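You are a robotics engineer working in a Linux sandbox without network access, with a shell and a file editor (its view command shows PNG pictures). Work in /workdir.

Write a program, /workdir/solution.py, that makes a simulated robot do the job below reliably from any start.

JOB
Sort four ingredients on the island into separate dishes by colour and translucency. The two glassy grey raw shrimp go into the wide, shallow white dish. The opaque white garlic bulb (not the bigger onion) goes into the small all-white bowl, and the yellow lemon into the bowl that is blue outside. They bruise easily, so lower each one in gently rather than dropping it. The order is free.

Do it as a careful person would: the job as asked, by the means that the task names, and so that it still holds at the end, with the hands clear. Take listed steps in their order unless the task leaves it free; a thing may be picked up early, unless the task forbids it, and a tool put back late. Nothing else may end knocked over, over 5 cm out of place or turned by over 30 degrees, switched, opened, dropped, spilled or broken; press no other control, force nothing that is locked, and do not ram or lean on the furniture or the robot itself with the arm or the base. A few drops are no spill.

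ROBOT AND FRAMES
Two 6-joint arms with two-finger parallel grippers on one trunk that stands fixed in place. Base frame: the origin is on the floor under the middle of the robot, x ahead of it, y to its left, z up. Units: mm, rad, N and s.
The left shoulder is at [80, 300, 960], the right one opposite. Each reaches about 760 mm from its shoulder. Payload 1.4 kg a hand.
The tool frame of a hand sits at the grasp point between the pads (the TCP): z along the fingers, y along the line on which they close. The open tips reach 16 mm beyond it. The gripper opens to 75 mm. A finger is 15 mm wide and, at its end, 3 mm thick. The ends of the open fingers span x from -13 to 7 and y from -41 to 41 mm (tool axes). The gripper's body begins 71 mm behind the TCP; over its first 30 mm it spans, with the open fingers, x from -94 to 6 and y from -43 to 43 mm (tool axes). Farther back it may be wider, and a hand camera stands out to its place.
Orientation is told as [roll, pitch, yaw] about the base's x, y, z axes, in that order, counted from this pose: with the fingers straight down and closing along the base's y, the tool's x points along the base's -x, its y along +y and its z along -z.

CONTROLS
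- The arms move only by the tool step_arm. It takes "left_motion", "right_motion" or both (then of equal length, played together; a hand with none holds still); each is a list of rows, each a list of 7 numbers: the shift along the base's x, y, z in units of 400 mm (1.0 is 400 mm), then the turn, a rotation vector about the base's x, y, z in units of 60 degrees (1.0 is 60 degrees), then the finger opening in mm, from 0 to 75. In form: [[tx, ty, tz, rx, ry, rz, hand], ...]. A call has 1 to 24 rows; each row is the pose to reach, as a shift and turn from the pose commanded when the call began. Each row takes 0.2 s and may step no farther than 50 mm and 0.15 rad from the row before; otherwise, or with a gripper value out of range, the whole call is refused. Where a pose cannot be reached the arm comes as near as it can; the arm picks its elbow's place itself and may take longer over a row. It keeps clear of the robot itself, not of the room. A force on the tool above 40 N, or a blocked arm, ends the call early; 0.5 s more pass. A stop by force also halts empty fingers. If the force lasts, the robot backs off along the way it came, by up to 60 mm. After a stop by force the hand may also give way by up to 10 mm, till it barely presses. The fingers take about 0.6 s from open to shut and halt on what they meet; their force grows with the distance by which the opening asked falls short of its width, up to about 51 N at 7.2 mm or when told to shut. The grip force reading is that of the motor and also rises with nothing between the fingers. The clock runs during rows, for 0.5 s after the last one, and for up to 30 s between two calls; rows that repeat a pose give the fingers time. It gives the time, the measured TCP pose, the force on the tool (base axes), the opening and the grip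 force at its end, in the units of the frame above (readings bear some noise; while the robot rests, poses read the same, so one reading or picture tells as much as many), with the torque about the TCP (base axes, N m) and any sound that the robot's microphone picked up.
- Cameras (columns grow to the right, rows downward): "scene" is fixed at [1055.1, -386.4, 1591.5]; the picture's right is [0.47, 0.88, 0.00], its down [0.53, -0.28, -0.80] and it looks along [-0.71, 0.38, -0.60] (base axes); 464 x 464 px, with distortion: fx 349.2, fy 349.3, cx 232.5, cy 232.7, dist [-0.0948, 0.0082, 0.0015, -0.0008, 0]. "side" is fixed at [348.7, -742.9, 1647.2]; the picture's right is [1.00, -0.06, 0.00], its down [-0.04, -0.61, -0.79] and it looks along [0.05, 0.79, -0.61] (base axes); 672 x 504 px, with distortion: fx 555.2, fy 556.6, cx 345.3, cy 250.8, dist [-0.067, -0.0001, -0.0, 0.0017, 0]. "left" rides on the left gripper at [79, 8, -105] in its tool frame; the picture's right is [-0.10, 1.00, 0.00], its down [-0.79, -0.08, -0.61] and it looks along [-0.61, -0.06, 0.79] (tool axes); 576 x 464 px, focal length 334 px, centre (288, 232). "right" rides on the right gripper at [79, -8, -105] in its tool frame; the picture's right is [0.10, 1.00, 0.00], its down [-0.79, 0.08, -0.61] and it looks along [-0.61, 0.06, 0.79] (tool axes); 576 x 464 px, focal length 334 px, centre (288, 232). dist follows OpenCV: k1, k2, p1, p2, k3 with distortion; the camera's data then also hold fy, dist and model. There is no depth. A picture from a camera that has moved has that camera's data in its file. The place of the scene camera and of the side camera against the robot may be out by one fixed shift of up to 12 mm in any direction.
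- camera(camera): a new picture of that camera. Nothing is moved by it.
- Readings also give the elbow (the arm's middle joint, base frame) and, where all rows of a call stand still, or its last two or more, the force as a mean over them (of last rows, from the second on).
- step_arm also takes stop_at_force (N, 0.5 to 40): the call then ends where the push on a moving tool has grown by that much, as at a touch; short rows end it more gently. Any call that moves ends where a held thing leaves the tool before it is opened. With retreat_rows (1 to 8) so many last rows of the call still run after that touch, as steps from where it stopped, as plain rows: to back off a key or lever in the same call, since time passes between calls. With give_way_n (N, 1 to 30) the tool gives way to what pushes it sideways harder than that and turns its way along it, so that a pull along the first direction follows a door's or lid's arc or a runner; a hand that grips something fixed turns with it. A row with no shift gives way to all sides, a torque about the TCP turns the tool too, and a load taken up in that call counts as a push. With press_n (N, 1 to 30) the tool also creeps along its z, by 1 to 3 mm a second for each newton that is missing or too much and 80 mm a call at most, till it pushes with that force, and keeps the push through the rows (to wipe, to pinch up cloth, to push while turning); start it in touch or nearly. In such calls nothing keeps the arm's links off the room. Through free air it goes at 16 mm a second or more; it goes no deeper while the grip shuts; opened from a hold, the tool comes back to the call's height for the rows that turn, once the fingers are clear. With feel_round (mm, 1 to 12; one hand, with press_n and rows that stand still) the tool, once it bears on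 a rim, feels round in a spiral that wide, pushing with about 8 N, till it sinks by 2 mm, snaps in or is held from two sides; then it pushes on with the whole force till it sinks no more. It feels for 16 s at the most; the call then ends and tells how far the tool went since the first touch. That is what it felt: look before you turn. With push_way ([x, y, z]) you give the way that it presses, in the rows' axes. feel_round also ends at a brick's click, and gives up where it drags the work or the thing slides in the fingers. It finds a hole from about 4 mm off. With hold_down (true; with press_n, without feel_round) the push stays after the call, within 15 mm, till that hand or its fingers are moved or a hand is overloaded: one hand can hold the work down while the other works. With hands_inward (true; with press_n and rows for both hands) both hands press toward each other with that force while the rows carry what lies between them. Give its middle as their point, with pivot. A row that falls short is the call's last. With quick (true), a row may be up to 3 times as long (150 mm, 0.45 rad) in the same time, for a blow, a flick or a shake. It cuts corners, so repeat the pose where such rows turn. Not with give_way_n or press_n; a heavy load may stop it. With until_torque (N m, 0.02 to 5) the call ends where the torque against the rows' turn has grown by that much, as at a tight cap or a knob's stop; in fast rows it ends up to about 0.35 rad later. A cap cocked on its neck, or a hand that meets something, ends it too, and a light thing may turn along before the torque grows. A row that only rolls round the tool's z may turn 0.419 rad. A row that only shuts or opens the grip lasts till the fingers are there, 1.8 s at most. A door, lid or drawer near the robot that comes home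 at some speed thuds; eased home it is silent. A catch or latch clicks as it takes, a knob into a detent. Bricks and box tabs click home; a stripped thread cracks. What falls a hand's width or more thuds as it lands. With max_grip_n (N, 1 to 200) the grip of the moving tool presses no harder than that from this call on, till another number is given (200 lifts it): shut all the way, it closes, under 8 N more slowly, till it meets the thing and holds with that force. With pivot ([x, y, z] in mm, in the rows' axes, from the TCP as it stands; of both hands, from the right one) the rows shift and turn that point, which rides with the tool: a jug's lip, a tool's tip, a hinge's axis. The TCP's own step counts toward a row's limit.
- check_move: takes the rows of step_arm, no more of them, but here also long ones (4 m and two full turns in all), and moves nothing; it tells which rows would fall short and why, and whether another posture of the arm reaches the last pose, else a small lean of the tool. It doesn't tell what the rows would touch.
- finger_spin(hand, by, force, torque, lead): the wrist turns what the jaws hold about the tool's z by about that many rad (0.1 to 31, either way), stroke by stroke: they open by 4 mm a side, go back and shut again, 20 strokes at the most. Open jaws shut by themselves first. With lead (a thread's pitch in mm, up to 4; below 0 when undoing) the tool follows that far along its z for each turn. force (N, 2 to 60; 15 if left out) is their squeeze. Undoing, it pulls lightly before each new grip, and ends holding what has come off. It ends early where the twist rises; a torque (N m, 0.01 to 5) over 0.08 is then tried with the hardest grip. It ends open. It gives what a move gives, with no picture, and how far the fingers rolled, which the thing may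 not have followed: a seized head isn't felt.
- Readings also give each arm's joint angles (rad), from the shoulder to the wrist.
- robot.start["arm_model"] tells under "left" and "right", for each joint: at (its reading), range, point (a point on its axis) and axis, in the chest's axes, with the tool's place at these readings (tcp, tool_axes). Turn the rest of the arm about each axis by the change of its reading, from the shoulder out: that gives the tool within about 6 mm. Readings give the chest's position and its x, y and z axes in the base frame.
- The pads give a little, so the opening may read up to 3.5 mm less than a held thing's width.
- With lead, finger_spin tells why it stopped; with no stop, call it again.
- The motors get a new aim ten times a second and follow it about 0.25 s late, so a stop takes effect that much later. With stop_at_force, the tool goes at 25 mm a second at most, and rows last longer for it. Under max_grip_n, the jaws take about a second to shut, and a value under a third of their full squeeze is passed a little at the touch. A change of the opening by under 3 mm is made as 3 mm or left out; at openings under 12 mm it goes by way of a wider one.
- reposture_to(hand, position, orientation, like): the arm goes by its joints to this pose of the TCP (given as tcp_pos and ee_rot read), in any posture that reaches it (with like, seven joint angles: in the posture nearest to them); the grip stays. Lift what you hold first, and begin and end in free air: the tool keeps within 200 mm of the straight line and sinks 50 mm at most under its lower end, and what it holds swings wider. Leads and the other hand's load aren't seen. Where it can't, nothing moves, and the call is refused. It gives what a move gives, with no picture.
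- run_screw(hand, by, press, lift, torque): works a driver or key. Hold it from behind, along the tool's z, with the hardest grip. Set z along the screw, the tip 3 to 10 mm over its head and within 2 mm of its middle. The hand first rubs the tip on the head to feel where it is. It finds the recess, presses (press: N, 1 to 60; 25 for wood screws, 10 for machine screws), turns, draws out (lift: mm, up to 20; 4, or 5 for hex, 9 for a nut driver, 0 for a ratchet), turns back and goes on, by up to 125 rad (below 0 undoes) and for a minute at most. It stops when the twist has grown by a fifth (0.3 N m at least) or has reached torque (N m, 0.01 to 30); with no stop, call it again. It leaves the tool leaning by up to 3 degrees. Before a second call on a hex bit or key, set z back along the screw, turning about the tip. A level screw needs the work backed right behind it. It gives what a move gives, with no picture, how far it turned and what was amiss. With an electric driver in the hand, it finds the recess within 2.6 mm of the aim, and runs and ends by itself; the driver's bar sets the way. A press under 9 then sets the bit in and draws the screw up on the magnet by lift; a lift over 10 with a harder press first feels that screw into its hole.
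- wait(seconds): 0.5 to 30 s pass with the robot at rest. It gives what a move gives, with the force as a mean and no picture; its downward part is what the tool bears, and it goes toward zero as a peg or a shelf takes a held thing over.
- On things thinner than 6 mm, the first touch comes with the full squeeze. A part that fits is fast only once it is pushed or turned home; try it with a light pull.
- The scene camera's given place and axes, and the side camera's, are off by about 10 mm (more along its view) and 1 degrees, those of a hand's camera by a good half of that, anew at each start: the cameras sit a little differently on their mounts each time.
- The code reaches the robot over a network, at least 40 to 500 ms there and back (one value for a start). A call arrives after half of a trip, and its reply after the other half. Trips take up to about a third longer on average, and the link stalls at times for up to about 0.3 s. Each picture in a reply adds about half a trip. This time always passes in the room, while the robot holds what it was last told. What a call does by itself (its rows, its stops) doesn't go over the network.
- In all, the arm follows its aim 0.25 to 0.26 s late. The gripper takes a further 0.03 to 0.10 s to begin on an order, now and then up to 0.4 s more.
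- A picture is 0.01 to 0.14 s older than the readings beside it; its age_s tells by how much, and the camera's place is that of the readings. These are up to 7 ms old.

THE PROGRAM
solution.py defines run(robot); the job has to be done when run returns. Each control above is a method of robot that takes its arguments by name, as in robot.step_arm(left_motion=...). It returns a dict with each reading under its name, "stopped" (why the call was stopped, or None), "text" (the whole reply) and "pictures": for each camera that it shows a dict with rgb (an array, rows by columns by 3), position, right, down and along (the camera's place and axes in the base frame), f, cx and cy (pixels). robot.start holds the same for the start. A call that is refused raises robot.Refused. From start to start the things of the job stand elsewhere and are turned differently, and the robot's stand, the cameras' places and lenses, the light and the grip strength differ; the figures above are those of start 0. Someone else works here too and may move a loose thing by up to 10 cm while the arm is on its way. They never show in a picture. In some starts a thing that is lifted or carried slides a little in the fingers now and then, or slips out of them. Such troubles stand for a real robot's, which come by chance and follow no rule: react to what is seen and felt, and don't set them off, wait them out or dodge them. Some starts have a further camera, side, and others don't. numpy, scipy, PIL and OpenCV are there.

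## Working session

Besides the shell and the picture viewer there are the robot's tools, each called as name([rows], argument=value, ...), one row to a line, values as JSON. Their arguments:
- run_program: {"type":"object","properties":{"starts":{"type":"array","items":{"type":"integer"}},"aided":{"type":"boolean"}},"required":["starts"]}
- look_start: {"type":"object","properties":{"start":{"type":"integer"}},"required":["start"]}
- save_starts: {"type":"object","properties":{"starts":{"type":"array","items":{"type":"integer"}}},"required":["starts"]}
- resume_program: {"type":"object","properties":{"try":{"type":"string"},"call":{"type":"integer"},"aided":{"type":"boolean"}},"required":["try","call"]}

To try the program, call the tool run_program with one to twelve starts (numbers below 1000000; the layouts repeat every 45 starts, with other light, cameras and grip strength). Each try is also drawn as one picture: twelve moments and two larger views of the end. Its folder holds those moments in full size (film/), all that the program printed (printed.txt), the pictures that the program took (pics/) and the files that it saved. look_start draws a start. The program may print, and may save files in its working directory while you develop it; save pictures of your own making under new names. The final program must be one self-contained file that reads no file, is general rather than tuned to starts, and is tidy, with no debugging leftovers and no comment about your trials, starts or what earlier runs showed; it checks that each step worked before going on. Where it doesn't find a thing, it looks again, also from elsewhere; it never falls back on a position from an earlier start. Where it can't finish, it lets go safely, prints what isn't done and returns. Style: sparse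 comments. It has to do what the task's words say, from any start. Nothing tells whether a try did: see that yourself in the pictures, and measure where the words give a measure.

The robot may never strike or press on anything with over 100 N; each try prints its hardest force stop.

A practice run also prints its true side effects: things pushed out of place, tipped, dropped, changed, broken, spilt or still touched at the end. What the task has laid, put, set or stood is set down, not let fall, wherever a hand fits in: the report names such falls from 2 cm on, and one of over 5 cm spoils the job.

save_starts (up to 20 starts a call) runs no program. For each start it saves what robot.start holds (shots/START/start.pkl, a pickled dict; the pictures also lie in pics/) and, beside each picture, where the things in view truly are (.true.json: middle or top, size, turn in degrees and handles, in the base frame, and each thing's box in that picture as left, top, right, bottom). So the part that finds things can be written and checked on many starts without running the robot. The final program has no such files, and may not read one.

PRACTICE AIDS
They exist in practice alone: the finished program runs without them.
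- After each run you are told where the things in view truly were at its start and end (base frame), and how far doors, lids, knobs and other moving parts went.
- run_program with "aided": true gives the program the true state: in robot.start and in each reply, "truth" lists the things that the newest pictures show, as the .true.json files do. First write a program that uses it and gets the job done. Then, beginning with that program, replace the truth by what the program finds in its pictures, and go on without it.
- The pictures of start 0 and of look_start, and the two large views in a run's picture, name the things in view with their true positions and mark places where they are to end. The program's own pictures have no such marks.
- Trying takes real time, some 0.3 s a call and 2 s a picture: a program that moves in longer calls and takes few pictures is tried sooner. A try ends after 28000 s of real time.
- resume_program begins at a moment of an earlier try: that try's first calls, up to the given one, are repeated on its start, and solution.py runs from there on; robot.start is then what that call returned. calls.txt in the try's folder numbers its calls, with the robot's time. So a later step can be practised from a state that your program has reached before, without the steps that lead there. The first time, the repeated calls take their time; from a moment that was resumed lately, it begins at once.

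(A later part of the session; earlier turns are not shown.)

```bash
cd /workdir && cat src/p1_geom.py
```

```text
"""Sorts two shrimp, a garlic bulb and a lemon into their dishes.

The hand cameras are located by matching the counter's speckles from picture to
picture, which also calibrates the arms. Each ingredient is then found, gripped,
lowered into its dish and checked there.
"""
from dataclasses import dataclass

import cv2
import numpy as np
from scipy.optimize import least_squares
from scipy.spatial.transform import Rotation

HANDS = {"left": 1, "right": -1}
COUNTER = 910.0
AREA = np.array([[240.0, -800.0], [960.0, 800.0]])
DOWN = np.diag([-1.0, 1.0, -1.0])
UP = np.array([0.0, 0.0, 1.0])
JOINTS = [0, 1, 3, 4, 5, 6]
TIPS = np.array([[4.0, -39.6, 16.0], [4.0, 39.6, 16.0]])

# An arm's unknowns and their spread: joint zeros, sag, camera shift and turn, shoulder shift.
ZEROS, SAG, MOUNT_SHIFT, MOUNT_TURN, SHOULDER = slice(0, 6), slice(6, 10), slice(10, 13), slice(13, 16), slice(16, 19)
SPREAD = np.r_[np.radians([0.7, 0.7, 0.9, 2.0, 2.0, 2.5]), np.radians([0.7] * 4),
               [7.0] * 3, np.radians([0.7] * 3), [10.0] * 3]
JITTER = np.r_[[0.6] * 3, np.radians([0.15] * 3)]


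# ---------------------------------------------------------------- geometry

def turn(vector):
    vector = np.asarray(vector, float)
    return Rotation.from_rotvec(vector.reshape(-1, 3)).as_matrix().reshape(*vector.shape, 3)


def turn_vector(matrix):
    return Rotation.from_matrix(matrix.reshape(-1, 3, 3)).as_rotvec().reshape(matrix.shape[:-1])


def inverse(matrix):
    return np.swapaxes(matrix, -1, -2)


def apply(matrix, vector):
    return np.einsum("...ij,...j->...i", matrix, vector)


def attitude(yaw, pitch, tilt=0.0):
    """Tool axes: fingers leaning by pitch toward yaw, and sideways by tilt."""
    yaw, pitch, tilt = (np.asarray(angle, float)[..., None] for angle in (yaw, pitch, tilt))
    return turn(yaw * UP) @ turn(tilt * (1, 0, 0)) @ turn(pitch * (0, -1, 0)) @ DOWN


def combinations(*choices):
    return [grid.ravel() for grid in np.meshgrid(*choices, indexing="ij")]


def wrapped(angle):
    return (angle + np.pi) % (2 * np.pi) - np.pi


def heading(angle):
    return np.stack([np.cos(angle), np.sin(angle)], axis=-1)


def elevation(vector):
    return np.arctan2(vector[2], np.linalg.norm(vector[:2]))


def at_height(xy, z):
    xy = np.asarray(xy, float)
    return np.concatenate([xy, np.broadcast_to(z, xy.shape[:-1])[..., None]], axis=-1)


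def blur(image, sigma):
    return cv2.GaussianBlur(np.asarray(image, np.float32), (0, 0), sigma)


def logs_of(rgb):
    return np.log(rgb.astype(np.float32) + 5)


def grow(mask, radius):
    disc = cv2.getStructuringElement(cv2.MORPH_ELLIPSE, (2 * radius + 1,) * 2)
    return cv2.dilate(mask.astype(np.uint8), disc) > 0


def newton_step(posture, pos, rot):
    """A change of the joints toward the pose, and how far off that still is."""
    tcp, tool, points, axes = posture
    weights = np.array([1, 1, 1, 200, 200, 200.0])
    error = np.concatenate([pos - tcp, turn_vector(rot @ inverse(tool))], axis=-1) * weights
    slopes = np.concatenate([np.cross(axes, tcp[..., None, :] - points), axes], axis=-1) * weights
    step = np.linalg.solve(slopes @ inverse(slopes) + 60 * np.eye(6), slopes @ error[..., None])[..., 0]
    return step / np.maximum(np.abs(step).max(axis=-1, keepdims=True) / 0.4, 1), np.linalg.norm(error, axis=-1)


class Chain:
    """Kinematics of one arm, for any number of postures at once."""

    def __init__(self, model, chest):
        self.rest = np.array(model["at"])[JOINTS]
        self.low, self.high = (np.array(model["range"])[JOINTS] + (0.06, -0.06)).T
        self.points = np.array(model["point"])[JOINTS] + chest
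        self.axes = np.array(model["axis"])[JOINTS]
        self.axes /= np.linalg.norm(self.axes, axis=1, keepdims=True)
        self.tcp = np.array(model["tcp"]) + chest
        self.tool = Rotation.from_matrix(np.array(model["tool_axes"]).T).as_matrix()
        upper, fore = np.diff(self.points[1:4], axis=0)
        straight = self.rest[2] - np.arctan2(np.cross(upper, fore) @ self.axes[2], upper @ fore)
        self.low[2] = max(self.low[2], straight + 0.2)

    def forward(self, q):
        """The tool's place and axes, and each joint's point and axis."""
        turns = turn((q - self.rest)[..., None] * self.axes)
        rot, shift = np.broadcast_to(np.eye(3), (*q.shape[:-1], 3, 3)), 0.0
        points, axes = [], []
        for i in range(6):
            points.append(rot @ self.points[i] + shift)
            axes.append(rot @ self.axes[i])
            rot = rot @ turns[..., i, :, :]
            shift = points[i] - rot @ self.points[i]
        return rot @ self.tcp + shift, rot @ self.tool, np.stack(points, -2), np.stack(axes, -2)

    def polish(self, q, pos, rot):
        for _ in range(4):
            q = q + newton_step(self.forward(q), pos, rot)[0]
        return q

    def load(self, q):
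        """The hand's weight as each joint feels it."""
        tcp, rot, points, axes = self.forward(q)
        lever = (tcp - 150 * rot[..., 2])[..., None, :] - points
        return np.sum(np.cross(lever, -UP) * axes, axis=-1) / 300

    def bent(self, q, errors):
        """Like forward, for the arm as it truly stands at these readings."""
        tcp, rot, points, axes = self.forward(q + errors[ZEROS] + self.load(q) * np.pad(errors[SAG], 1))
        return tcp + errors[SHOULDER], rot, points + errors[SHOULDER], axes


class Camera:
    def __init__(self, pos, rot, focal, centre):
        self.pos, self.rot, self.focal, self.centre = pos, rot, focal, centre

    def moved(self, change):
        return Camera(self.pos + change[:3], turn(change[3:]) @ self.rot, self.focal, self.centre)

    def project(self, points):
        local = (points - self.pos) @ self.rot
        return local[..., :2] / np.maximum(local[..., 2:], 1.0) * self.focal + self.centre

    def rays(self, pixels):
        return at_height((pixels - self.centre) / self.focal, 1.0) @ self.rot.T

    def on_plane(self, pixels, z):
        rays = self.rays(np.asarray(pixels, float))
        return self.pos + rays * ((z - self.pos[2]) / np.minimum(rays[..., 2:], -1e-3))


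def camera_of(picture):
    axes = Rotation.from_matrix(np.array([picture["right"], picture["down"], picture["along"]]).T).as_matrix()
    return Camera(np.array(picture["position"], float), axes, picture["f"], np.array([picture["cx"], picture["cy"]]))


class Plan:
    """A picture redrawn as a plan of a level plane; rows run along x, columns along y."""

    def __init__(self, view, z, step, coarsest, box=AREA):
        camera, shape = view.camera, view.rgb.shape
        self.step, self.z, self.origin = step, z, box[0]
        self._sample(camera, shape, np.ceil((box[1] - box[0]) / 20).astype(int) + 1, 20.0, coarsest)
        seen = np.argwhere(self.valid) * 20.0 + box[0]
        if len(seen) == 0:
            seen = box[:1]
        low, high = np.maximum(seen.min(0) - 20, box[0]), np.minimum(seen.max(0) + 20, box[1])
        self.origin = np.floor(low / step) * step
        self._sample(camera, shape, np.ceil((high - self.origin) / step).astype(int) + 1, step, coarsest)

    def _sample(self, camera, shape, size, step, coarsest):
        x = (self.origin[0] + step * np.arange(size[0]) - camera.pos[0]).astype(np.float32)[:, None]
        y = (self.origin[1] + step * np.arange(size[1]) - camera.pos[1]).astype(np.float32)[None, :]
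        drop = np.float32(self.z - camera.pos[2])
        u, v, depth = (a[0] * x + a[1] * y + a[2] * drop for a in camera.rot.T.astype(np.float32))
        depth = np.maximum(depth, 1)
        self.u = u / depth * np.float32(camera.focal) + np.float32(camera.centre[0])
        self.v = v / depth * np.float32(camera.focal) + np.float32(camera.centre[1])
        grain = depth ** 2 / np.float32(camera.focal * max(-drop, 1))
        self.valid = ((self.u > 1) & (self.u < shape[1] - 2) & (self.v > 1) & (self.v < shape[0] - 2)
                      & (grain < coarsest) & (drop < 0))

    def draw(self, image):
        return cv2.remap(np.asarray(image, np.float32), self.u, self.v, cv2.INTER_LINEAR)

    def place(self, cell):
        return self.origin + np.asarray(cell) * self.step


# ---------------------------------------------------------------- locating the cameras

class View:
    """One picture of a hand camera."""

    def __init__(self, rgb, arm):
        self.rgb, self.q, self.gap = rgb, arm.q, arm.gap
        self.hand, self.chain, self.lens = arm.hand, arm.chain, arm.lens
        tcp, rot, points, axes = arm.chain.forward(arm.q)
        joints = np.vstack([np.cross(axes, tcp + rot @ arm.lens.pos - points).T, axes.T])
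        self.basis = SPREAD * np.hstack([joints, (joints * arm.chain.load(arm.q))[:, 1:5], np.kron(np.eye(2), rot),
                                         np.eye(6)[:, :3]])
        self.matched = 0

    def locate(self, errors, jitter):
        tcp, rot, _, _ = self.chain.bent(self.q, errors)
        camera = self.lens.moved(np.r_[errors[MOUNT_SHIFT], errors[MOUNT_TURN]])
        self.camera = Camera(tcp + rot @ camera.pos, rot @ camera.rot, camera.focal, camera.centre).moved(jitter)

    def map_speckles(self):
        plan = Plan(self, COUNTER, 1.25, 3.0)
        logs = plan.draw(logs_of(self.rgb))
        warmth, light = logs[..., 0] - logs[..., 2], logs.mean(axis=2)
        detail = np.dstack([blur(warmth, 1.0) - blur(warmth, 5), blur(light, 0.8) - blur(light, 4)])
        busy = blur(np.abs(detail), 2).max(axis=2) > 0.045
        plain = ~grow(busy | ~plan.valid | (light < np.log(60)), 2)
        detail *= plain[..., None]
        strength = np.sqrt(blur(detail ** 2, 8) / (blur(plain, 8)[..., None] + 1e-3)) + 0.002
        self.speckles = np.int8(np.clip(np.rint(20 * detail / strength), -127, 127))
        self.cover = cv2.blur(100 * np.uint8(plain), (29, 29))
        self.corner, self.mapped_with = plan.origin, self.camera


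def shared_patches(new, old):
    """Cells of the new view's speckle map that the old one covers too, and the offset between both."""
    offset = np.rint((new.corner - old.corner) / 1.25).astype(int)
    cells = np.argwhere(new.cover[15:-15:16, 15:-15:16] > 85) * 16 + 15
    cells = cells[np.all((cells + offset >= 0) & (cells + offset < old.cover.shape), axis=1)]
    return cells[old.cover[tuple((cells + offset).T)] > 60], offset


def match_speckles(new, old, search, half=14, most=60):
    """Pixels of the two views that show the same spots of the counter."""
    cells, offset = shared_patches(new, old)
    pad, side = half + search, 2 * search
    field = np.pad(np.float32(old.speckles), ((pad, pad), (pad, pad), (0, 0)))
    found = []
    for i, j in cells[np.linspace(0, len(cells) - 1, min(most, len(cells))).astype(int)]:
        patch = np.float32(new.speckles[i - half:i + half + 1, j - half:j + half + 1])
        k, m = offset + (i, j)
        fit = cv2.matchTemplate(field[k:k + 2 * pad + 1, m:m + 2 * pad + 1], patch, cv2.TM_CCORR)
        _, best, _, (b, a) = cv2.minMaxLoc(fit)
        if not (0 < a < side and 0 < b < side) or best <= 0.35 * np.sum(patch ** 2):
            continue
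        before, after = np.array([fit[a - 1, b], fit[a, b - 1]]), np.array([fit[a + 1, b], fit[a, b + 1]])
        shift = np.array([a, b]) - search + 0.5 * (before - after) / (before + after - 2 * best - 1e-6)
        fit[max(0, a - 4):a + 5, max(0, b - 4):b + 5] = 0
        if fit.max() < 0.7 * best:
            found.append(np.r_[i, j, shift])
    found = np.reshape(found, (-1, 4))
    shifts = found[:, 2:]
    allowed = 1.5 + 0.15 * np.linalg.norm(found[:, None, :2] - found[:, :2], axis=2)
    agree = np.linalg.norm(shifts[:, None] - shifts, axis=2) < np.minimum(allowed, 8)
    found = found[agree.sum(axis=1) >= 4]
    here = new.corner + 1.25 * found[:, :2]
    return (new.mapped_with.project(at_height(here, COUNTER)),
            old.mapped_with.project(at_height(here + 1.25 * found[:, 2:], COUNTER)))


def transfer(a, b, pixels_a, pixels_b):
    """Pixel error of carrying counter spots from camera a to b, and its slopes for both."""
    spots = a.on_plane(pixels_a, COUNTER)
    from_a, from_b = spots - a.pos, spots - b.pos
    local = from_b @ b.rot
    slope = (b.rot.T[None, :2] - (local[:, :2] / local[:, 2:])[..., None] * b.rot[:, 2])
    slope *= b.focal / local[:, 2, None, None]
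    along = slope - (slope @ (from_a / from_a[:, 2:])[..., None]) * UP
    slopes = np.concatenate([along, np.cross(from_a[:, None], along),
                             -slope, -np.cross(from_b[:, None], slope)], axis=2)
    return b.project(spots) - pixels_b, slopes


class Atlas:
    """All views, adjusted together with the errors of both arms."""

    def __init__(self):
        self.views, self.links = [], []
        self.unknowns = np.zeros(2 * len(SPREAD))

    def columns(self, hand):
        return np.arange(len(SPREAD)) + len(SPREAD) * list(HANDS).index(hand)

    def errors(self, hand):
        return self.unknowns[self.columns(hand)] * SPREAD

    def add(self, view):
        view.locate(self.errors(view.hand), np.zeros(6))
        self.views.append(view)
        self.unknowns = np.r_[self.unknowns, np.zeros(6)]
        settled = sum(v.hand == view.hand and v.matched > 20 for v in self.views) >= 6
        self.link(len(self.views) - 1, 10 if settled else 30)
        self.adjust()

    def link(self, index, search):
        view = self.views[index]
        view.map_speckles()
        earlier = sorted(range(index), key=lambda k: -len(shared_patches(view, self.views[k])[0]))
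        chosen = earlier[:3] + [k for k in earlier[3:] if self.views[k].hand != view.hand][:1]
        for k in chosen:
            pixels = match_speckles(view, self.views[k], search)
            if len(pixels[0]) >= 5:
                self.links.append((index, k, *pixels))
                view.matched += len(pixels[0])
                self.views[k].matched += len(pixels[0])

    def relink(self):
        """Matches all views anew, now that their places are nearly right."""
        self.links = []
        for view in self.views:
            view.matched = 0
        for index in range(len(self.views)):
            self.link(index, 12)
        self.adjust()

    def adjust(self):
        parts = [(np.r_[self.columns(v.hand), 2 * len(SPREAD) + 6 * i + np.arange(6)],
                  np.hstack([v.basis, np.diag(JITTER)])) for i, v in enumerate(self.views)]
        for tolerance in (8.0, 3.0, 1.2, 1.2):
            normal, pull = np.eye(len(self.unknowns)), self.unknowns.copy()
            for a, b, pixels_a, pixels_b in self.links:
                error, slopes = transfer(self.views[a].camera, self.views[b].camera, pixels_a, pixels_b)
                weight = 2.0 / (1 + np.sum(error ** 2, axis=1) / tolerance ** 2)
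                weighted = (slopes * weight[:, None, None]).reshape(-1, 12).T
                block, force = weighted @ slopes.reshape(-1, 12), weighted @ error.ravel()
                ends = ((slice(0, 6), *parts[a]), (slice(6, 12), *parts[b]))
                for rows, columns, basis in ends:
                    pull[columns] += basis.T @ force[rows]
                    for rows2, columns2, basis2 in ends:
                        normal[np.ix_(columns, columns2)] += basis.T @ block[rows, rows2] @ basis2
            self.unknowns = self.unknowns - np.linalg.solve(normal, pull)
            for view, (columns, _) in zip(self.views, parts):
                view.locate(self.errors(view.hand), self.unknowns[columns[-6:]] * JITTER)


def fingertip_pixels(views, expected):
    """The two open fingertips: the topmost spots that are dark in every picture."""
    greys = np.sort([v.rgb.mean(axis=2, dtype=np.float32) for v in views], axis=0)
    backdrop = greys[-3:].mean(axis=0)
    tips = []
    for u, v in np.rint(expected).astype(int):
        window = cv2.resize(backdrop[v - 55:v + 55, u - 55:u + 55], None, fx=4, fy=4)
        dark = window < (np.percentile(window, 3) + np.median(window[:160])) / 2
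        _, labels, stats, _ = cv2.connectedComponentsWithStats(dark.astype(np.uint8))
        if len(stats) < 2:
            return None
        rows, cols = np.nonzero(labels == 1 + np.argmax(stats[1:, cv2.CC_STAT_AREA]))
        top = rows < rows.min() + 8
        if rows.min() == 0:
            return None
        tips.append(np.array([u, v]) - 55.5 + (np.array([cols[top].mean(), rows[top].mean() - 4]) + 0.5) / 4)
    return np.array(tips)
```

```bash
cd /workdir && cat src/p2_find.py
```

```text
# ---------------------------------------------------------------- reading a picture

def fill_hull(view, points):
    mask = np.zeros(view.rgb.shape[:2], np.uint8)
    points = points[(points - view.camera.pos) @ view.camera.rot[:, 2] > 10]
    if len(points) > 2:
        cv2.fillConvexPoly(mask, cv2.convexHull(np.int32(np.rint(view.camera.project(points)))), 1)
    return mask > 0


class Sight:
    """A located picture's edges and colours, the latter taken against the counter's."""

    def __init__(self, view, free):
        self.rgb, self.camera, self.free = view.rgb, view.camera, free
        logs = blur(logs_of(self.rgb), 0.8)
        du, dv = (cv2.Sobel(logs, cv2.CV_32F, *order, scale=100) for order in ((1, 0), (0, 1)))
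        self.slopes = np.int8(np.rint(np.stack([du, dv], axis=-1) / np.maximum(np.hypot(du, dv) / 127, 1)[..., None]))
        self.white = self.counter_colour(logs)
        red, green, blue = np.moveaxis(logs - self.white, 2, 0)
        pink = red - green - 0.35 * (green - blue)
        yellow = (np.clip((green - blue - 0.45) / 0.4, 0, 1) * np.clip((0.42 - red + green) / 0.1, 0, 1)
                  * np.clip((red - green + 0.1) / 0.1, 0, 1) * (green > -1.1))
        self.cues = {"pink": np.float16(np.clip(pink, -0.06, 0.14)), "yellow": np.float16(yellow)}
        self.vivid = grow((np.ptp([red, green, blue], axis=0) > 0.4) | (green < -1.0), 2)
        self.clutter = grow(self.wide_patches(free & (blur(pink, 1.0) > 0.042)), 5)

    def counter_colour(self, logs):
        pixels = np.argwhere(self.free[::4, ::4]) * 4
        colours, spots = logs[tuple(pixels.T)], self.camera.on_plane(pixels[:, ::-1], COUNTER)
        counter = ((np.ptp(colours, axis=1) < 0.35) & (colours.min(axis=1) > np.log(70))
                   & (spots[:, 0] > 400) & (np.linalg.norm(spots[:, :2], axis=1) < 1000))
        return np.median(colours[counter] if counter.sum() > 120 else colours, axis=0)

    def wide_patches(self, mask):
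        """The connected parts of the mask that are far longer than any ingredient."""
        wide = np.zeros(mask.shape, np.uint8)
        for outline in cv2.findContours(np.uint8(mask), cv2.RETR_EXTERNAL, cv2.CHAIN_APPROX_SIMPLE)[0]:
            middle, radius = cv2.minEnclosingCircle(outline)
            if radius > 8:
                depth = (self.camera.on_plane(middle, COUNTER + 15) - self.camera.pos) @ self.camera.rot[:, 2]
                if 2 * radius * depth / self.camera.focal > 115:
                    cv2.drawContours(wide, [outline], 0, 1, cv2.FILLED)
        return mask & (wide > 0)

    def usable(self, cue, vessels):
        """Pixels in which that colour can be trusted."""
        if cue == "yellow":
            return self.free
        clutter = self.clutter.copy()
        for vessel in vessels:
            clutter &= ~fill_hull(self, vessel.ring(vessel.radius, vessel.top))
        return self.free & ~self.vivid & ~clutter

    def shows(self, points):
        """Which of the points are in the picture and not behind the gripper."""
        pixels = np.rint(self.camera.project(points)).astype(int)
        size = np.array(self.free.shape[::-1])
        u, v = np.clip(pixels, 0, size - 1).T
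        ahead = (points - self.camera.pos) @ self.camera.rot[:, 2] > 30
        return ahead & np.all((pixels > 3) & (pixels < size - 4), axis=1) & self.free[v, u]

    def colours_at(self, points):
        u, v = np.rint(self.camera.project(points[self.shows(points)])).astype(int).T
        return logs_of(self.rgb[v, u]) - self.white


# ---------------------------------------------------------------- dishes

# Inner wall of each kind of dish, from the middle to the rim: radius, height over the counter.
WALLS = {
    "dish": np.array([[0, 6], [92, 6], [100, 14], [107, 42]], float),
    "bowl": np.array([[0, 8], [28, 8], [42, 15], [56, 29], [66, 47], [72, 67]], float),
}


@dataclass
class Vessel:
    kind: str
    xy: np.ndarray
    score: float = 0.0

    @property
    def radius(self):
        return WALLS[self.kind][-1, 0] + 1.5

    @property
    def top(self):
        return COUNTER + WALLS[self.kind][-1, 1]

    def ring(self, radius, z, count=36):
        return at_height(self.xy + radius * heading(np.arange(count) * 2 * np.pi / count), z)

    def holds(self, xy):
        return np.linalg.norm(xy[:2] - self.xy) < self.radius - 8

    def apart_from(self, other):
        return np.linalg.norm(self.xy - other.xy) > self.radius + other.radius - 15

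    def floor(self, xy):
        return COUNTER + np.interp(np.linalg.norm(xy[..., :2] - self.xy, axis=-1), *WALLS[self.kind].T)


def rim_votes(sights, kind, box, least_seen, step=2.0):
    """For each place of a dish's middle, the share of its rim that shows as an edge."""
    radius, z = WALLS[kind][-1] + (1.5, COUNTER)
    reach = int(radius / step) + 4
    low = np.floor(box[0] / step) * step - reach * step
    size = np.ceil((box[1] - low) / step).astype(int) + reach
    total = np.zeros((*size, 3), np.float32)
    for sight in sights:
        plan = Plan(sight, z, step, 5.0, np.array([low, low + (size - 2) * step]))
        logs = plan.draw(blur(logs_of(sight.rgb), 0.7))
        valid = ~grow(~plan.valid | (plan.draw(sight.free) < 0.5), 2)
        gx, gy = (cv2.Sobel(logs, cv2.CV_32F, *order, scale=1 / 8) for order in ((0, 1), (1, 0)))
        power = np.mean(gx * gx + gy * gy, axis=2) + 0.015 ** 2
        edges = np.dstack([np.mean(gx * gx - gy * gy, axis=2), np.mean(2 * gx * gy, axis=2), power])
        i, j = np.rint((plan.origin - low) / step).astype(int)
        part = total[i:i + len(valid), j:j + valid.shape[1]]
        part += (edges * (valid / power)[..., None])[:len(part), :part.shape[1]]
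    total /= np.maximum(total[..., 2:], 1)
    dx, dy = np.mgrid[-reach:reach + 1, -reach:reach + 1] * step
    ring = np.exp(-0.5 * ((np.hypot(dx, dy) - radius) / 1.6) ** 2)
    angle = 2 * np.arctan2(dy, dx)
    cos, sin, seen = (cv2.filter2D(total[..., k], -1, np.float32(ring * weight / ring.sum()),
                                   borderType=cv2.BORDER_CONSTANT)
                      for k, weight in enumerate((np.cos(angle), np.sin(angle), 1)))
    inner = (slice(reach, -reach),) * 2
    return ((cos + sin) / np.maximum(seen, least_seen))[inner], low + reach * step


def peaks(field, count, least, apart):
    """Cells of the highest local maxima, with their values."""
    top = cv2.dilate(field, np.ones((2 * apart + 1,) * 2, np.uint8))
    cells = np.argwhere((field >= top) & (field > least))
    return sorted(((cell, float(field[tuple(cell)])) for cell in cells), key=lambda peak: -peak[1])[:count]


def rim_edges(sight, ring):
    """For each point of the ring, how clearly an edge runs along it; NaN where it is out of sight."""
    pixels, shown = sight.camera.project(ring), sight.shows(ring)
    along = (np.roll(pixels, -1, axis=0) - np.roll(pixels, 1, axis=0))[shown]
    along /= np.linalg.norm(along, axis=1, keepdims=True) + 1e-6
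    across = along[:, ::-1] * (1, -1)
    u, v = np.int32(np.rint(pixels[shown] + across * np.array([-1.5, 0, 1.5])[:, None, None])).T
    slopes = sight.slopes[v, u].astype(float)
    true, false = (np.mean(np.einsum("pkcd,pd->pkc", slopes, way) ** 2, axis=(1, 2)) for way in (across, along))
    edges = np.full(len(ring), np.nan)
    edges[shown] = (true - 3 * false) / (true + 3 * false + 40)
    return edges


def rim_score(sights, ring, least_seen):
    edges = np.reshape([rim_edges(sight, ring) for sight in sights], (-1, len(ring)))
    counts = np.sum(~np.isnan(edges), axis=0)
    total = np.sum(np.nansum(edges, axis=0) / np.maximum(counts, 1))
    return float(total / max(np.count_nonzero(counts), least_seen * len(ring)))


def rim_in_place(sight, vessel):
    """Whether the picture shows the rim within a few millimetres of its known place."""
    ring = vessel.ring(vessel.radius, vessel.top, 72)
    shifts = np.stack(combinations(np.arange(-9, 10, 3), np.arange(-9, 10, 2), (-2, 0, 2)), axis=1)
    return max(rim_score([sight], ring + shift, 0.35) for shift in shifts) > 0.57


def find_rims(sights, kind, box=AREA, least_seen=0.8):
    votes, origin = rim_votes(sights, kind, box, least_seen)
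    rims = []
    for cell, vote in peaks(votes, 5, 0.2, 20):
        near = np.argwhere(votes > 0.8 * vote)
        near = near[np.abs(near - cell).max(axis=1) <= 2]
        rim = Vessel(kind, origin + 2.0 * np.average(near, axis=0, weights=votes[tuple(near.T)] - 0.8 * vote))
        steep = [sight for sight in sights if elevation(sight.camera.pos - at_height(rim.xy, rim.top)) > 0.26]
        rim.score = rim_score(steep, rim.ring(rim.radius, rim.top, 72), least_seen)
        rims.append(rim)
    return sorted((rim for rim in rims if rim.score > 0.5), key=lambda rim: -rim.score)


def vessel_colours(sights, vessel):
    """How blue the outer wall is, and how light the inside."""
    radius, rise = WALLS[vessel.kind][-2]
    wall, inside = [np.empty((0, 3))], [np.empty((0, 3))]
    for sight in sights:
        ring = vessel.ring(radius + 3, COUNTER + rise, 72)
        out = at_height(ring[:, :2] - vessel.xy, -0.35 * radius)
        rays = sight.camera.pos - ring
        facing = np.sum(out * rays, axis=1) / np.linalg.norm(rays, axis=1) / radius
        wall.append(sight.colours_at(ring[facing > 0.15]))
        inside.append(sight.colours_at(vessel.ring(0.7 * vessel.radius, vessel.top)))
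    wall, inside = np.vstack(wall), np.vstack(inside)
    if len(wall) < 8 or len(inside) < 8:
        return None
    return np.median(wall[:, 2] - wall[:, 0]), np.median(inside.min(axis=1))


def find_vessels(sights):
    found = {}
    rims = find_rims(sights, "dish") + find_rims(sights, "bowl")
    for rim in sorted(rims, key=lambda rim: -rim.score):
        colours = vessel_colours(sights, rim)
        if colours is not None and colours[1] > -0.15 and all(rim.apart_from(other) for other in found.values()):
            found.setdefault("dish" if rim.kind == "dish" else "blue bowl" if colours[0] > 0.4 else "white bowl", rim)
    return found


# ---------------------------------------------------------------- ingredients

@dataclass
class Shape:
    """Ellipsoids about the middle of a thing that lies on a level top, and the colour that tells it."""
    middles: np.ndarray
    radii: np.ndarray
    rise: float
    cue: str
    contrast: tuple
    blob: float
    yaws: tuple = (0.0,)
    sides: tuple = (1,)
    heart: tuple = (0.0, 0.0, 0.0)


def egg(*radii):
    return np.zeros((1, 3)), np.array([radii])


# Along a shrimp from head to tail: x, y, radius.
SPINE = np.array([[17.5, -9, 5.2], [14, -4, 8], [11.5, 2.5, 7.6], [6, 7.5, 7.2], [-2, 9, 6.3],
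                  [-9.5, 6.5, 5.2], [-14, 2, 3.7], [-17, -1.5, 3], [-18, -5.5, 2.5], [-18, -9, 3.2]])
SHAPES = {
    "shrimp": Shape(at_height(SPINE[:, :2], 0.0), np.minimum(SPINE[:, 2:] * (1.1, 1.1, 0.92), (9, 9, 6.5)), 6.5,
                    "pink", (0.028, 0.16), 6.0, tuple(np.arange(12) * np.pi / 6), (1, -1), (6.0, 3.0, 0.0)),
    "garlic": Shape(*egg(27.0, 27.0, 21.5), 21.0, "pink", (0.02, 0.16), 15.0),
    "lemon": Shape(*egg(38.5, 29.0, 28.5), 28.5, "yellow", (0.6, 1.2), 15.0, tuple(np.arange(4) * np.pi / 4)),
    "jar lid": Shape(*egg(21.0, 21.0, 13.0), 94.0, "yellow", (0.5, 1.2), 11.0),
}


@dataclass
class Thing:
    kind: str
    pos: np.ndarray
    rot: np.ndarray
    score: float = 0.0

    @property
    def yaw(self):
        return np.arctan2(self.rot[1, 0], self.rot[0, 0])

    def outside(self, origin, rays):
        """By how many mm each ray passes the thing."""
        shape = SHAPES[self.kind]
        start = ((origin - self.pos) @ self.rot - shape.middles) / shape.radii
        rays = rays @ self.rot
        along = rays @ (start / shape.radii).T
        miss = np.sum(start ** 2, axis=1) - along ** 2 / (rays ** 2 @ shape.radii.T ** -2.0)
        return np.min((np.sqrt(np.maximum(miss, 0)) - 1) * shape.radii[:, 1], axis=1)

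    def skin(self):
        shape = SHAPES[self.kind]
        ball = ball_points(14 if self.kind == "shrimp" else 120)
        return self.pos + (shape.middles[:, None] + shape.radii[:, None] * ball).reshape(-1, 3) @ self.rot.T


def ball_points(count):
    z = np.linspace(-1, 1, count)
    return at_height(heading(2.39996 * np.arange(count)) * np.sqrt(1 - z ** 2)[:, None], z)


def support(xy, vessels):
    return next((float(v.floor(xy)) for v in vessels if v.holds(xy)), COUNTER)


def unhidden(sight, kind, xy, vessels):
    """Usable pixels in which no wall of a dish stands before a thing at that place."""
    clear = sight.usable(SHAPES[kind].cue, vessels).copy()
    for vessel in vessels:
        rim = vessel.ring(vessel.radius + 2, vessel.top)
        if vessel.holds(xy):
            clear &= fill_hull(sight, vessel.ring(vessel.radius - 3, vessel.top))
        elif (vessel.xy - xy) @ (sight.camera.pos[:2] - xy) > 0:
            walls = [vessel.ring(r + 5, COUNTER + rise - 3) for r, rise in WALLS[vessel.kind][1:]]
            clear &= ~fill_hull(sight, np.vstack([rim, *walls]))
    return clear


class Window:
    """The pixels round one place in one picture, against which a thing's outline is tried."""

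    def __init__(self, sight, kind, pos, usable):
        shape = SHAPES[kind]
        cue = sight.cues[shape.cue]
        self.origin = sight.camera.pos
        distance = np.linalg.norm(pos - self.origin)
        self.pixel = distance / sight.camera.focal
        reach = np.max(np.linalg.norm(shape.middles, axis=1) + shape.radii[:, 0]) + 16
        stride = max(1, int(round(reach / self.pixel / 26)))
        span = np.arange(-int(1.5 * reach / self.pixel), 1.5 * reach / self.pixel, stride).astype(int)
        pixels = np.stack(np.meshgrid(span, span), -1).reshape(-1, 2) + np.int32(sight.camera.project(pos))
        rays = sight.camera.rays(pixels)
        rays /= np.linalg.norm(rays, axis=1, keepdims=True)
        near = np.linalg.norm(np.cross(rays, pos - self.origin), axis=1) < reach
        pixels, self.all_rays = pixels[near], rays[near]
        u, v = np.clip(pixels, 0, np.array(cue.shape[::-1]) - 1).T
        self.used = (u == pixels[:, 0]) & (v == pixels[:, 1]) & usable[v, u]
        self.rays, self.values = self.all_rays[self.used], cue[v, u][self.used].astype(float)

    def regress(self, thing):
        """Misfit of each pixel, the outline's correlation with the picture, and its contrast."""
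        inside = 0.5 - 0.5 * np.tanh(thing.outside(self.origin, self.rays) / (0.8 + self.pixel))
        inside, values = inside - inside.mean(), self.values - self.values.mean()
        contrast = max(inside @ values, 0) / (inside @ inside + 1e-6)
        misfit = (values - contrast * inside) / (np.linalg.norm(values) + 1e-6)
        return misfit, np.sqrt(max(0, 1 - misfit @ misfit)) if contrast > 0 else 0.0, contrast

    def shown(self, thing):
        """The share of the thing that can be seen, and the share of its surroundings."""
        inside = thing.outside(self.origin, self.all_rays) < 0
        return min(self.used[inside].sum() / max(inside.sum(), 1), 1.5 * self.used[~inside].mean())


def refine(window, start):
    """Slides and turns the thing on its support till its outline suits the picture best."""
    def placed(x):
        return Thing(start.kind, start.pos + (x[0], x[1], 0), turn(UP * x[2] / 20) @ start.rot)

    best = least_squares(lambda x: np.r_[0.002 * x, window.regress(placed(x))[0]], np.zeros(3),
                         method="lm", x_scale=5.0, ftol=1e-3, max_nfev=60)
    return placed(best.x)


def fit_thing(sight, kind, xy, vessels):
    shape = SHAPES[kind]
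    pos = np.r_[xy, support(xy, vessels) + shape.rise]
    window = Window(sight, kind, pos, unhidden(sight, kind, xy, vessels))
    if window.used.mean() < 0.3:
        return None

    def correlation(thing):
        return window.regress(thing)[1]

    rots = [turn(UP * yaw) * (1, side, side) for yaw in shape.yaws for side in shape.sides]
    tries = sorted((Thing(kind, pos - rot @ shape.heart, rot) for rot in rots), key=correlation, reverse=True)
    fits = [refine(window, thing) for thing in tries[:1 + len(rots) // 12] if correlation(thing) > 0.3]
    return max(fits, key=correlation, default=None)


def likeness(sight, thing, vessels):
    """How well the picture shows the thing there, from 0 to 1; None if the place is out of sight."""
    local = (thing.pos - sight.camera.pos) @ sight.camera.rot
    if local[2] < 50 or np.abs(local[:2]).max() > local[2] or np.linalg.norm(local) > 620:
        return None
    window = Window(sight, thing.kind, thing.pos, unhidden(sight, thing.kind, thing.pos[:2], vessels))
    in_bowl = any(vessel.kind == "bowl" and vessel.holds(thing.pos) for vessel in vessels)
    if window.shown(thing) < (0.25 if in_bowl else 0.55):
        return None
    _, correlation, contrast = window.regress(thing)
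    low, high = SHAPES[thing.kind].contrast
    return correlation * min(1, contrast / low) * (contrast < high)


def candidates(sight, kind, vessels, box):
    """Places where the thing's colour stands out at about its size."""
    shape = SHAPES[kind]
    plan = Plan(sight, COUNTER + shape.rise + 2, 2.5, 4.0, box)
    weight = np.float32(plan.valid & (plan.draw(sight.usable(shape.cue, vessels)) > 0.9))
    values = plan.draw(sight.cues[shape.cue]) * weight
    sigma = shape.blob / plan.step
    near, wide = blur(weight, sigma), blur(weight, 3 * sigma)
    response = (blur(values, sigma) / (near + 1e-3) - blur(values, 3 * sigma) / (wide + 1e-3)) * (near > 0.6)
    return [plan.place(cell) for cell, _ in peaks(np.float32(response), 5, 0.3 * shape.contrast[0], 6)]


def find_things(sights, kind, vessels, box=AREA):
    """Things of that kind on which the pictures agree, the surest first."""
    fits = []
    for sight in sights:
        for xy in candidates(sight, kind, vessels, box):
            thing = fit_thing(sight, kind, xy, vessels)
            if thing is not None:
                thing.score = likeness(sight, thing, vessels) or 0.0
                fits.append(thing)
    distinct = []
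    for thing in sorted(fits, key=lambda t: -t.score):
        if thing.score > 0.55 and all(np.linalg.norm(thing.pos - t.pos) > 20 for t in distinct):
            distinct.append(thing)
    for thing in distinct:
        scores = sorted((s for s in (likeness(sight, thing, vessels) for sight in sights) if s is not None), reverse=True)
        scores = scores[:max(2, (2 * len(scores) + 2) // 3)]
        thing.score = sum(scores) / max(len(scores), min(2, len(sights)))
    return sorted((thing for thing in distinct if thing.score > 0.6), key=lambda t: -t.score)


def measure_slide(sight, load, way):
    """How far along that way the held thing is from where it was thought to be."""
    window = Window(sight, load.kind, load.pos + 6 * way, sight.free)
    slides = np.arange(-6.0, 24.0)
    fits = [window.regress(Thing(load.kind, load.pos + slide * way, load.rot))[1] for slide in slides]
    return slides[np.argmax(fits)] if max(fits) > 0.45 else 0.0
```

```bash
cd /workdir && cat src/p3_arm.py src/p4_plan.py
```

```text
# ---------------------------------------------------------------- the gripper and what it must keep clear of

# Sections of a finger: z, front x, thickness.
FINGER = np.array([[16, -6, 3], [0, -15, 6.5], [-10, -23, 10], [-46, -52, 24], [-48, -75, 24], [-60, -75, 24]], float)


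def finger_corners(gap, side, sections=FINGER):
    return np.array([[[x, side * (gap / 2 + y), z] for x, y in ((front, 0), (front, thick), (7, thick), (7, 0))]
                     for z, front, thick in sections])


def box_corners(low, high):
    return np.array([[[low[0], low[1], z], [low[0], high[1], z], [high[0], high[1], z], [high[0], low[1], z]]
                     for z in (low[2], high[2])], float)


def edge_points(corners, apart):
    """Points along the edges of a solid that is given by its four-cornered sections."""
    starts = np.vstack([corners.reshape(-1, 3), corners[:-1].reshape(-1, 3)])
    ends = np.vstack([np.roll(corners, 1, axis=1).reshape(-1, 3), corners[1:].reshape(-1, 3)])
    return np.vstack([np.linspace(a, b, int(np.linalg.norm(a - b) / apart) + 1, endpoint=False)
                      for a, b in zip(starts, ends)])


def finger_points(gap):
    return np.vstack([edge_points(finger_corners(gap, side), 9.0) for side in (1, -1)])


# The rails, the body, the wrist, the camera's stalk and the camera.
HOUSING = np.vstack([edge_points(box_corners(low, high), 14.0) for low, high in (
    ((-75, -50, -75), (7, 50, -60)), ((-94, -43, -101), (6, 43, -71)), ((-110, -30, -190), (-12, 30, -101)),
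    ((6, -18, -135), (70, 18, -105)), ((70, -24, -132), (102, 24, -96)))])


def clear_of_gripper(view, pos, rot):
    parts = [finger_corners(view.gap, side, FINGER[:4]) for side in (1, -1)]
    parts.append(box_corners((-75, -62, -80), (7, 62, -47)))
    hidden = np.any([fill_hull(view, pos + part.reshape(-1, 3) @ rot.T) for part in parts], axis=0)
    bottom = np.arange(len(hidden))[:, None] > 0.72 * len(hidden)
    return ~grow(hidden | np.maximum.accumulate(hidden & bottom, axis=0), 4)


def wall_distances(wall, size=260):
    """Signed distance from a dish, by radius and height in mm."""
    solid = np.zeros((size, size), np.uint8)
    outline = np.vstack([wall, wall[-1] + (4, 1), (wall[-1, 0] + 4, 0), (0, 0)])
    cv2.fillPoly(solid, [np.int32(np.rint(outline[:, ::-1]))], 1)
    outside, inside = (cv2.distanceTransform(m, cv2.DIST_L2, cv2.DIST_MASK_PRECISE) for m in (1 - solid, solid))
    return outside - inside


WALL_DISTANCES = {kind: wall_distances(wall) for kind, wall in WALLS.items()}


def clearance(points, obstacles):
    """The least distance from each set of points to the dishes and things."""
    least = np.full(points.shape[:-2], 200.0)
    for obstacle in obstacles:
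        if isinstance(obstacle, Vessel):
            table = WALL_DISTANCES[obstacle.kind]
            cells = (np.linalg.norm(points[..., :2] - obstacle.xy, axis=-1), points[..., 2] - COUNTER)
            distance = table[tuple(np.clip(cell + 0.5, 0, len(table) - 1).astype(int) for cell in cells)]
        elif obstacle.kind == "jar lid":
            offset = points - obstacle.pos
            distance = np.maximum(np.linalg.norm(offset[..., :2], axis=-1) - 25, offset[..., 2] - 12)
        else:
            shape = SHAPES[obstacle.kind]
            radii = np.max(np.abs(shape.middles) + shape.radii, axis=0) + 3
            distance = (np.linalg.norm((points - obstacle.pos) @ obstacle.rot / radii, axis=-1) - 1) * radii.min()
        least = np.minimum(least, distance.min(axis=-1))
    return least


def placed_at(pos, rot, points):
    return pos[..., None, :] + points @ inverse(rot)


def headroom(points):
    return points[..., 2].min(axis=-1) - COUNTER


# ---------------------------------------------------------------- the arms

class Setback(Exception):
    """A step did not work and has to be tried anew."""


class Arm:
    """One arm. Poses are the true ones, as far as the atlas has calibrated them."""

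    def __init__(self, start, hand, atlas):
        self.hand, self.atlas = hand, atlas
        self.chain = Chain(start["arm_model"][hand], np.array(start["chest position"]))
        self.read(start)
        self.sent, self.opening, self.held = self.q, 75.0, None
        tcp, rot, _, _ = self.chain.forward(self.q)
        camera = camera_of(start["pictures"][hand])
        self.lens = Camera((camera.pos - tcp) @ rot, rot.T @ camera.rot, camera.focal, camera.centre)
        self.tip_shift = np.zeros(3)

    def read(self, reply):
        rot = Rotation.from_euler("xyz", reply[self.hand + "_ee_rot"]).as_matrix() @ DOWN
        q = np.array(reply[self.hand + "_joint angles"])[JOINTS]
        self.q = self.chain.polish(q, np.array(reply[self.hand + "_tcp_pos"]), rot)
        self.gap = reply[self.hand + "_finger_gap"]

    def view(self, picture):
        camera = camera_of(picture)
        rot = camera.rot @ self.lens.rot.T
        self.q = self.chain.polish(self.q, camera.pos - rot @ self.lens.pos, rot)
        return View(np.asarray(picture["rgb"]), self)

    def calibrate_tips(self, views):
        """Finds where the fingertips are against the camera, whose mount differs."""
        pixels = fingertip_pixels(views, self.lens.project(TIPS))
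        if pixels is not None:
            fit = least_squares(lambda shift: (self.lens.project(TIPS + shift) - pixels).ravel(), np.zeros(3))
            if np.linalg.norm(fit.x) < 25 and np.abs(fit.fun).max() < 3:
                self.tip_shift = fit.x
                return
        self.tip_shift = -self.atlas.errors(self.hand)[MOUNT_SHIFT]

    def forward(self, q):
        errors = self.atlas.errors(self.hand)
        tcp, rot, points, axes = self.chain.bent(q, errors)
        mount = turn(errors[MOUNT_TURN])
        offset = self.lens.pos + errors[MOUNT_SHIFT] + mount @ (self.tip_shift - self.lens.pos)
        return tcp + rot @ offset, rot @ mount, points, axes

    @property
    def pose(self):
        return self.forward(self.q)[:2]

    def pose_in(self, view):
        rot = view.camera.rot @ self.lens.rot.T
        return view.camera.pos + rot @ (self.tip_shift - self.lens.pos), rot

    def sight(self, view):
        return Sight(view, clear_of_gripper(view, *self.pose_in(view)))

    def load_at(self, tcp, rot):
        """The held thing as it stands in the room at that pose of the hand."""
        return Thing(self.held.kind, tcp + rot @ self.held.pos, rot @ self.held.rot)

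    def holds_load(self):
        return self.held is not None and self.gap > RECIPES[self.held.kind].widths[0]

    def release_opening(self):
        return min(75.0, self.gap + (12 if self.held.kind == "shrimp" else 9))

    def bearing(self, pos):
        offset = pos[..., :2] - self.chain.points[0, :2]
        return np.arctan2(offset[..., 1], offset[..., 0])

    def distance(self, pos):
        return np.linalg.norm(pos[:2] - self.chain.points[1, :2])

    def solve(self, pos, rot, spare=0.05):
        """Joint angles for the poses, and which of them are within reach."""
        low, high = self.chain.low + spare, self.chain.high - spare
        q = np.tile([0.0, 0.7, 1.5, 0.6, np.pi / 2, 0.0], (len(pos), 1))
        q[:, 0] = -self.bearing(pos)
        q[:, 5] = np.clip(wrapped(np.arctan2(-rot[:, 0, 1], rot[:, 1, 1]) + q[:, 0]), low[5], high[5])
        busy = np.arange(len(pos))
        for _ in range(25):
            step, error = newton_step(self.forward(q[busy]), pos[busy], rot[busy])
            q[busy] = np.clip(q[busy] + step, low, high)
            busy = busy[error > 0.3]
            if len(busy) == 0:
                break
        return q, ~np.isin(np.arange(len(pos)), busy)

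    def leanings(self, pos, rot):
        outward = np.r_[heading(self.bearing(pos) - np.pi / 2), 0]
        return turn(np.radians(np.arange(0, 62, 3))[:, None] * outward) @ rot

    def first_reached(self, pos, rots):
        q, reached = self.solve(np.broadcast_to(pos, (len(rots), 3)), rots)
        return q[np.argmax(reached)] if reached.any() else None

    def reach(self, pos, rot):
        """Joint angles for the pose, the fingers leaning outward as little as it takes; None if there are none."""
        return self.first_reached(pos, self.leanings(pos, rot))

    def aim(self, point, height, rot):
        """Like reach, for a pose at that height whose picture shows the point well clear of the fingers."""
        rots = self.leanings(point, rot)
        sight, lens = rots @ (-np.sin(0.3), 0, np.cos(0.3)), rots @ self.lens.pos
        distance = (height + lens[:, 2] - point[2]) / np.maximum(-sight[:, 2], 0.2)
        return self.first_reached(at_height((point - sight * distance[:, None] - lens)[:, :2], height), rots)

    def path(self, start, goal, step):
        """Postures between two, no farther apart than the step at the tool."""
        for count in range(1, 400):
            postures = np.linspace(start, goal, count + 1)
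            tcp, rot, _, _ = self.chain.forward(postures)
            if (np.linalg.norm(np.diff(tcp, axis=0), axis=1).max() <= step
                    and np.linalg.norm(turn_vector(rot[1:] @ inverse(rot[:-1])), axis=1).max() <= 0.12):
                break
        return postures[1:]

    def hull(self, q, gap):
        """Points of the hand and of the underside of the arm."""
        tcp, rot, joints, _ = self.forward(q)
        links = np.moveaxis(np.linspace(joints[..., 2, :], joints[..., 3, :], 10), 0, -2) - 40 * UP
        return np.concatenate([placed_at(tcp, rot, np.vstack([finger_points(gap), HOUSING])), links], axis=-2)

    def rows(self, postures):
        tcp, rot, _, _ = self.chain.forward(np.vstack([self.sent, postures]))
        return np.hstack([(tcp[1:] - tcp[0]) / 400, turn_vector(rot[1:] @ rot[0].T) / np.radians(60),
                          np.full((len(postures), 1), self.opening)]).tolist()
# ---------------------------------------------------------------- planning

@dataclass
class Recipe:
    """Where a kind of ingredient goes and how it is gripped."""
    count: int
    vessel: str
    opening: float
    force: float
    widths: tuple
    standoff: float


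RECIPES = {
    "lemon": Recipe(1, "blue bowl", 75.0, 14.0, (44.0, 69.0), 55.0),
    "garlic": Recipe(1, "white bowl", 75.0, 12.0, (34.0, 66.0), 52.0),
    "shrimp": Recipe(2, "dish", 48.0, 4.5, (5.0, 42.0), 32.0),
}


@dataclass
class Target:
    """A pose of the hand, the joint angles for it, and those for a short way before it."""
    pos: np.ndarray
    rot: np.ndarray
    q: np.ndarray
    before: np.ndarray
    spot: np.ndarray
    cost: float


def grip_spots(thing):
    """Spots where the pads may take the thing, the hand's yaw for each, and its cost."""
    if thing.kind == "shrimp":
        index, half, skew = combinations(np.arange(2, 6), (0, np.pi), (-0.2, 0, 0.2))
        spine = SHAPES["shrimp"].middles @ thing.rot.T
        along = spine[index + 1] - spine[index - 1]
        yaws = np.arctan2(along[:, 1], along[:, 0]) + half + skew
        return thing.pos + spine[index], yaws, 2.0 * np.abs(index - 3) + 15 * np.abs(skew)
    if thing.kind == "lemon":
        half, skew = combinations((0, np.pi), (-0.2, -0.1, 0, 0.1, 0.2))
        return np.tile(thing.pos, (len(half), 1)), thing.yaw + half + skew, 150 * skew ** 2
    return np.tile(thing.pos, (24, 1)), np.arange(24) * np.pi / 12, np.zeros(24)


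def way_out(rot):
    """Up and back from a grip, along the faces of the pads."""
    way = UP - rot[..., 2] - rot[..., 1] * rot[..., 2:, 1]
    return way / np.linalg.norm(way, axis=-1, keepdims=True)


def plan_grip(arm, thing, vessel, obstacles, earlier=None):
    recipe, flat = RECIPES[thing.kind], thing.kind == "shrimp"
    spots, yaws, costs = grip_spots(thing)
    index, pitch, tilt, aside = combinations(np.arange(len(yaws)), np.radians(np.arange(-20, 51, 10)),
                                             np.arange(-2, 3) * (0.1 if flat else 0.16),
                                             np.arange(-1, 2) * (10 if flat else 4))
    swivel = np.abs(wrapped(yaws[index] - arm.bearing(thing.pos)))
    best_pitch = 0.2 if flat else 0.4
    cost = (costs[index] + 4 * swivel + 10 * np.abs(pitch - best_pitch) + (90 if flat else 14) * np.abs(tilt)
            + 6 * (aside != 0))
    rot = attitude(yaws[index], pitch, tilt)
    # For a far bowl the fingers lie nearly level, so the thing has to hang from their tips to get down into it.
    stretch = 0.0 if flat else np.interp(arm.distance(vessel.xy), (620, 700), (0, 1))
    pad = (0, 0, 10) if flat else (-3 + 4 * stretch, 0, 6 * stretch)
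    pos = spots[index] - rot @ pad + aside[:, None] * rot[..., 1]
    if thing.kind == "lemon":
        pos += 9 * stretch * at_height(heading(yaws[index]), 0.0)
    bottom = thing.pos[2] - SHAPES[thing.kind].rise
    rise = bottom + (1 if flat else 4) - placed_at(pos, rot, finger_points(recipe.opening))[..., 2].min(axis=1)
    pos[:, 2] += rise if flat else np.maximum(rise, 0)
    cost += 0 if flat else np.maximum(rise, 0)
    if earlier is not None:
        cost += 8 * np.linalg.norm(turn_vector(rot @ earlier.rot.T), axis=1)

    kept = np.flatnonzero(swivel < 2.2)
    kept = kept[np.argsort(cost[kept])]
    best = None
    for batch in np.array_split(kept, len(kept) // 80 + 1):
        if best is not None and best.cost < cost[batch[0]]:
            break
        batch = batch[clearance(placed_at(pos[batch], rot[batch], finger_points(recipe.opening)), obstacles) > 1]
        if len(batch) == 0:
            continue
        q, reached = arm.solve(pos[batch], rot[batch])
        before, also = arm.solve(pos[batch] + recipe.standoff * way_out(rot[batch]), rot[batch])
        hull = arm.hull(np.linspace(q, before, 3), recipe.opening)
        room = np.minimum(clearance(hull, obstacles).min(axis=0), 4 * headroom(hull[0, :, -len(HOUSING) - 10:]) / 5)
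        total = np.where(reached & also & (room > 1), cost[batch] + 1.2 * np.maximum(16 - room, 0), np.inf)
        i = np.argmin(total)
        if total[i] < (np.inf if best is None else best.cost):
            best = Target(pos[batch[i]], rot[batch[i]], q[i], before[i], spots[index[batch[i]]], total[i])
    return best


def release_spots(arm, vessel):
    """Where in the dish the thing may be set down, and what each place costs."""
    if vessel.kind == "dish":
        offsets = np.stack(combinations(np.arange(-60, 61, 20), np.arange(-60, 61, 20)), axis=1)
        offsets = offsets[np.linalg.norm(offsets, axis=1) < 65]
        return vessel.xy + offsets, 0.08 * np.linalg.norm(offsets - (-10, 35 * HANDS[arm.hand]), axis=1)
    short = np.arange(-16, 33, 4.0)
    return vessel.xy - short[:, None] * heading(arm.bearing(vessel.xy)), 0.1 * np.abs(short)


def plan_release(arm, vessel, obstacles, grip_pitch):
    """The lowest pose over the dish's floor at which the fingers can open."""
    held, opening = arm.held, arm.release_opening()
    spots, costs = release_spots(arm, vessel)
    swivels, pitches = np.radians([-30, -15, 0, 15, 30]), np.radians(np.arange(0, 76, 8 if vessel.kind == "dish" else 3))
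    index, swivel, pitch = combinations(np.arange(len(spots)), swivels, pitches)
    rot = attitude(arm.bearing(vessel.xy) + swivel, pitch)
    pos = at_height(spots[index], COUNTER) - rot @ held.pos
    skin = placed_at(pos, rot, held.skin())
    pos[:, 2] += np.max(vessel.floor(skin) - skin[..., 2], axis=1) + 2
    reached = arm.solve(pos, rot, 0.03)[1]
    height = (pos + rot @ held.pos)[:, 2]
    cost = costs[index] + height - height.min() + 4 * np.abs(swivel) + 5 * np.abs(pitch - grip_pitch)
    kept, extra = combinations(np.flatnonzero(reached), (0, 2, 4, 7, 10, 14, 19, 25, 32))
    pos, rot, cost = pos[kept] + extra[:, None] * UP, rot[kept], cost[kept] + extra

    neighbours = [other for other in obstacles if other is not vessel]
    order = np.argsort(cost)
    best = None
    for batch in np.array_split(order, len(order) // 150 + 1) if len(order) else ():
        if best is not None and best.cost < cost[batch[0]]:
            break
        q, reached = arm.solve(pos[batch], rot[batch], 0.03)
        hull = arm.hull(q, opening)
        above_tips = hull[:, np.r_[finger_points(opening)[:, 2] < 0, np.ones(len(HOUSING) + 10, bool)]]
        room = np.min([clearance(above_tips, obstacles), clearance(hull, obstacles) + 4, headroom(above_tips) - 4,
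                       clearance(placed_at(pos[batch], rot[batch], held.skin()), neighbours) - 4], axis=0)
        total = np.where(reached & (room > 2.5), cost[batch] + 2.0 * np.maximum(6 - room, 0), np.inf)
        for i in np.argsort(total)[:3]:
            if total[i] >= (np.inf if best is None else best.cost):
                break
            at, axes = pos[batch[i]], rot[batch[i]]
            lift = vessel.top + 20 - placed_at(at, axes, held.skin())[:, 2].min()
            before = arm.reach(at + max(lift, 20) * UP - np.r_[6 * heading(arm.bearing(at)), 0], axes)
            if before is not None:
                best = Target(at, axes, q[i], before, at + axes @ held.pos, total[i])
    return best


def plan_route(arm, goal, obstacles):
    """Postures by way of which the hand and its load get to the goal, no higher than need be."""
    def room(postures):
        points = arm.hull(postures, arm.gap)
        if arm.held is not None:
            points = np.concatenate([points, placed_at(*arm.forward(postures)[:2], arm.held.skin())], axis=1)
        return np.minimum(clearance(points, obstacles), headroom(points))

    ends = np.array([arm.q, goal])
    needed = min(16, room(ends).min() - 1)
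    tcps, rots = arm.forward(ends)[:2]
    tried = []
    for height in (0, 990, 1015, 1040, 1070, 1100):
        stops = [arm.reach(at_height(tcp[:2], height), rot) for tcp, rot in zip(tcps, rots) if tcp[2] < height - 5]
        stops = [stop for stop in stops if stop is not None] + [goal]
        least = room(np.vstack([arm.path(a, b, 12.0) for a, b in zip([arm.q] + stops, stops)])).min()
        if least >= needed:
            return stops
        tried.append((least, stops))
    return max(tried, key=lambda option: option[0])[1]
```

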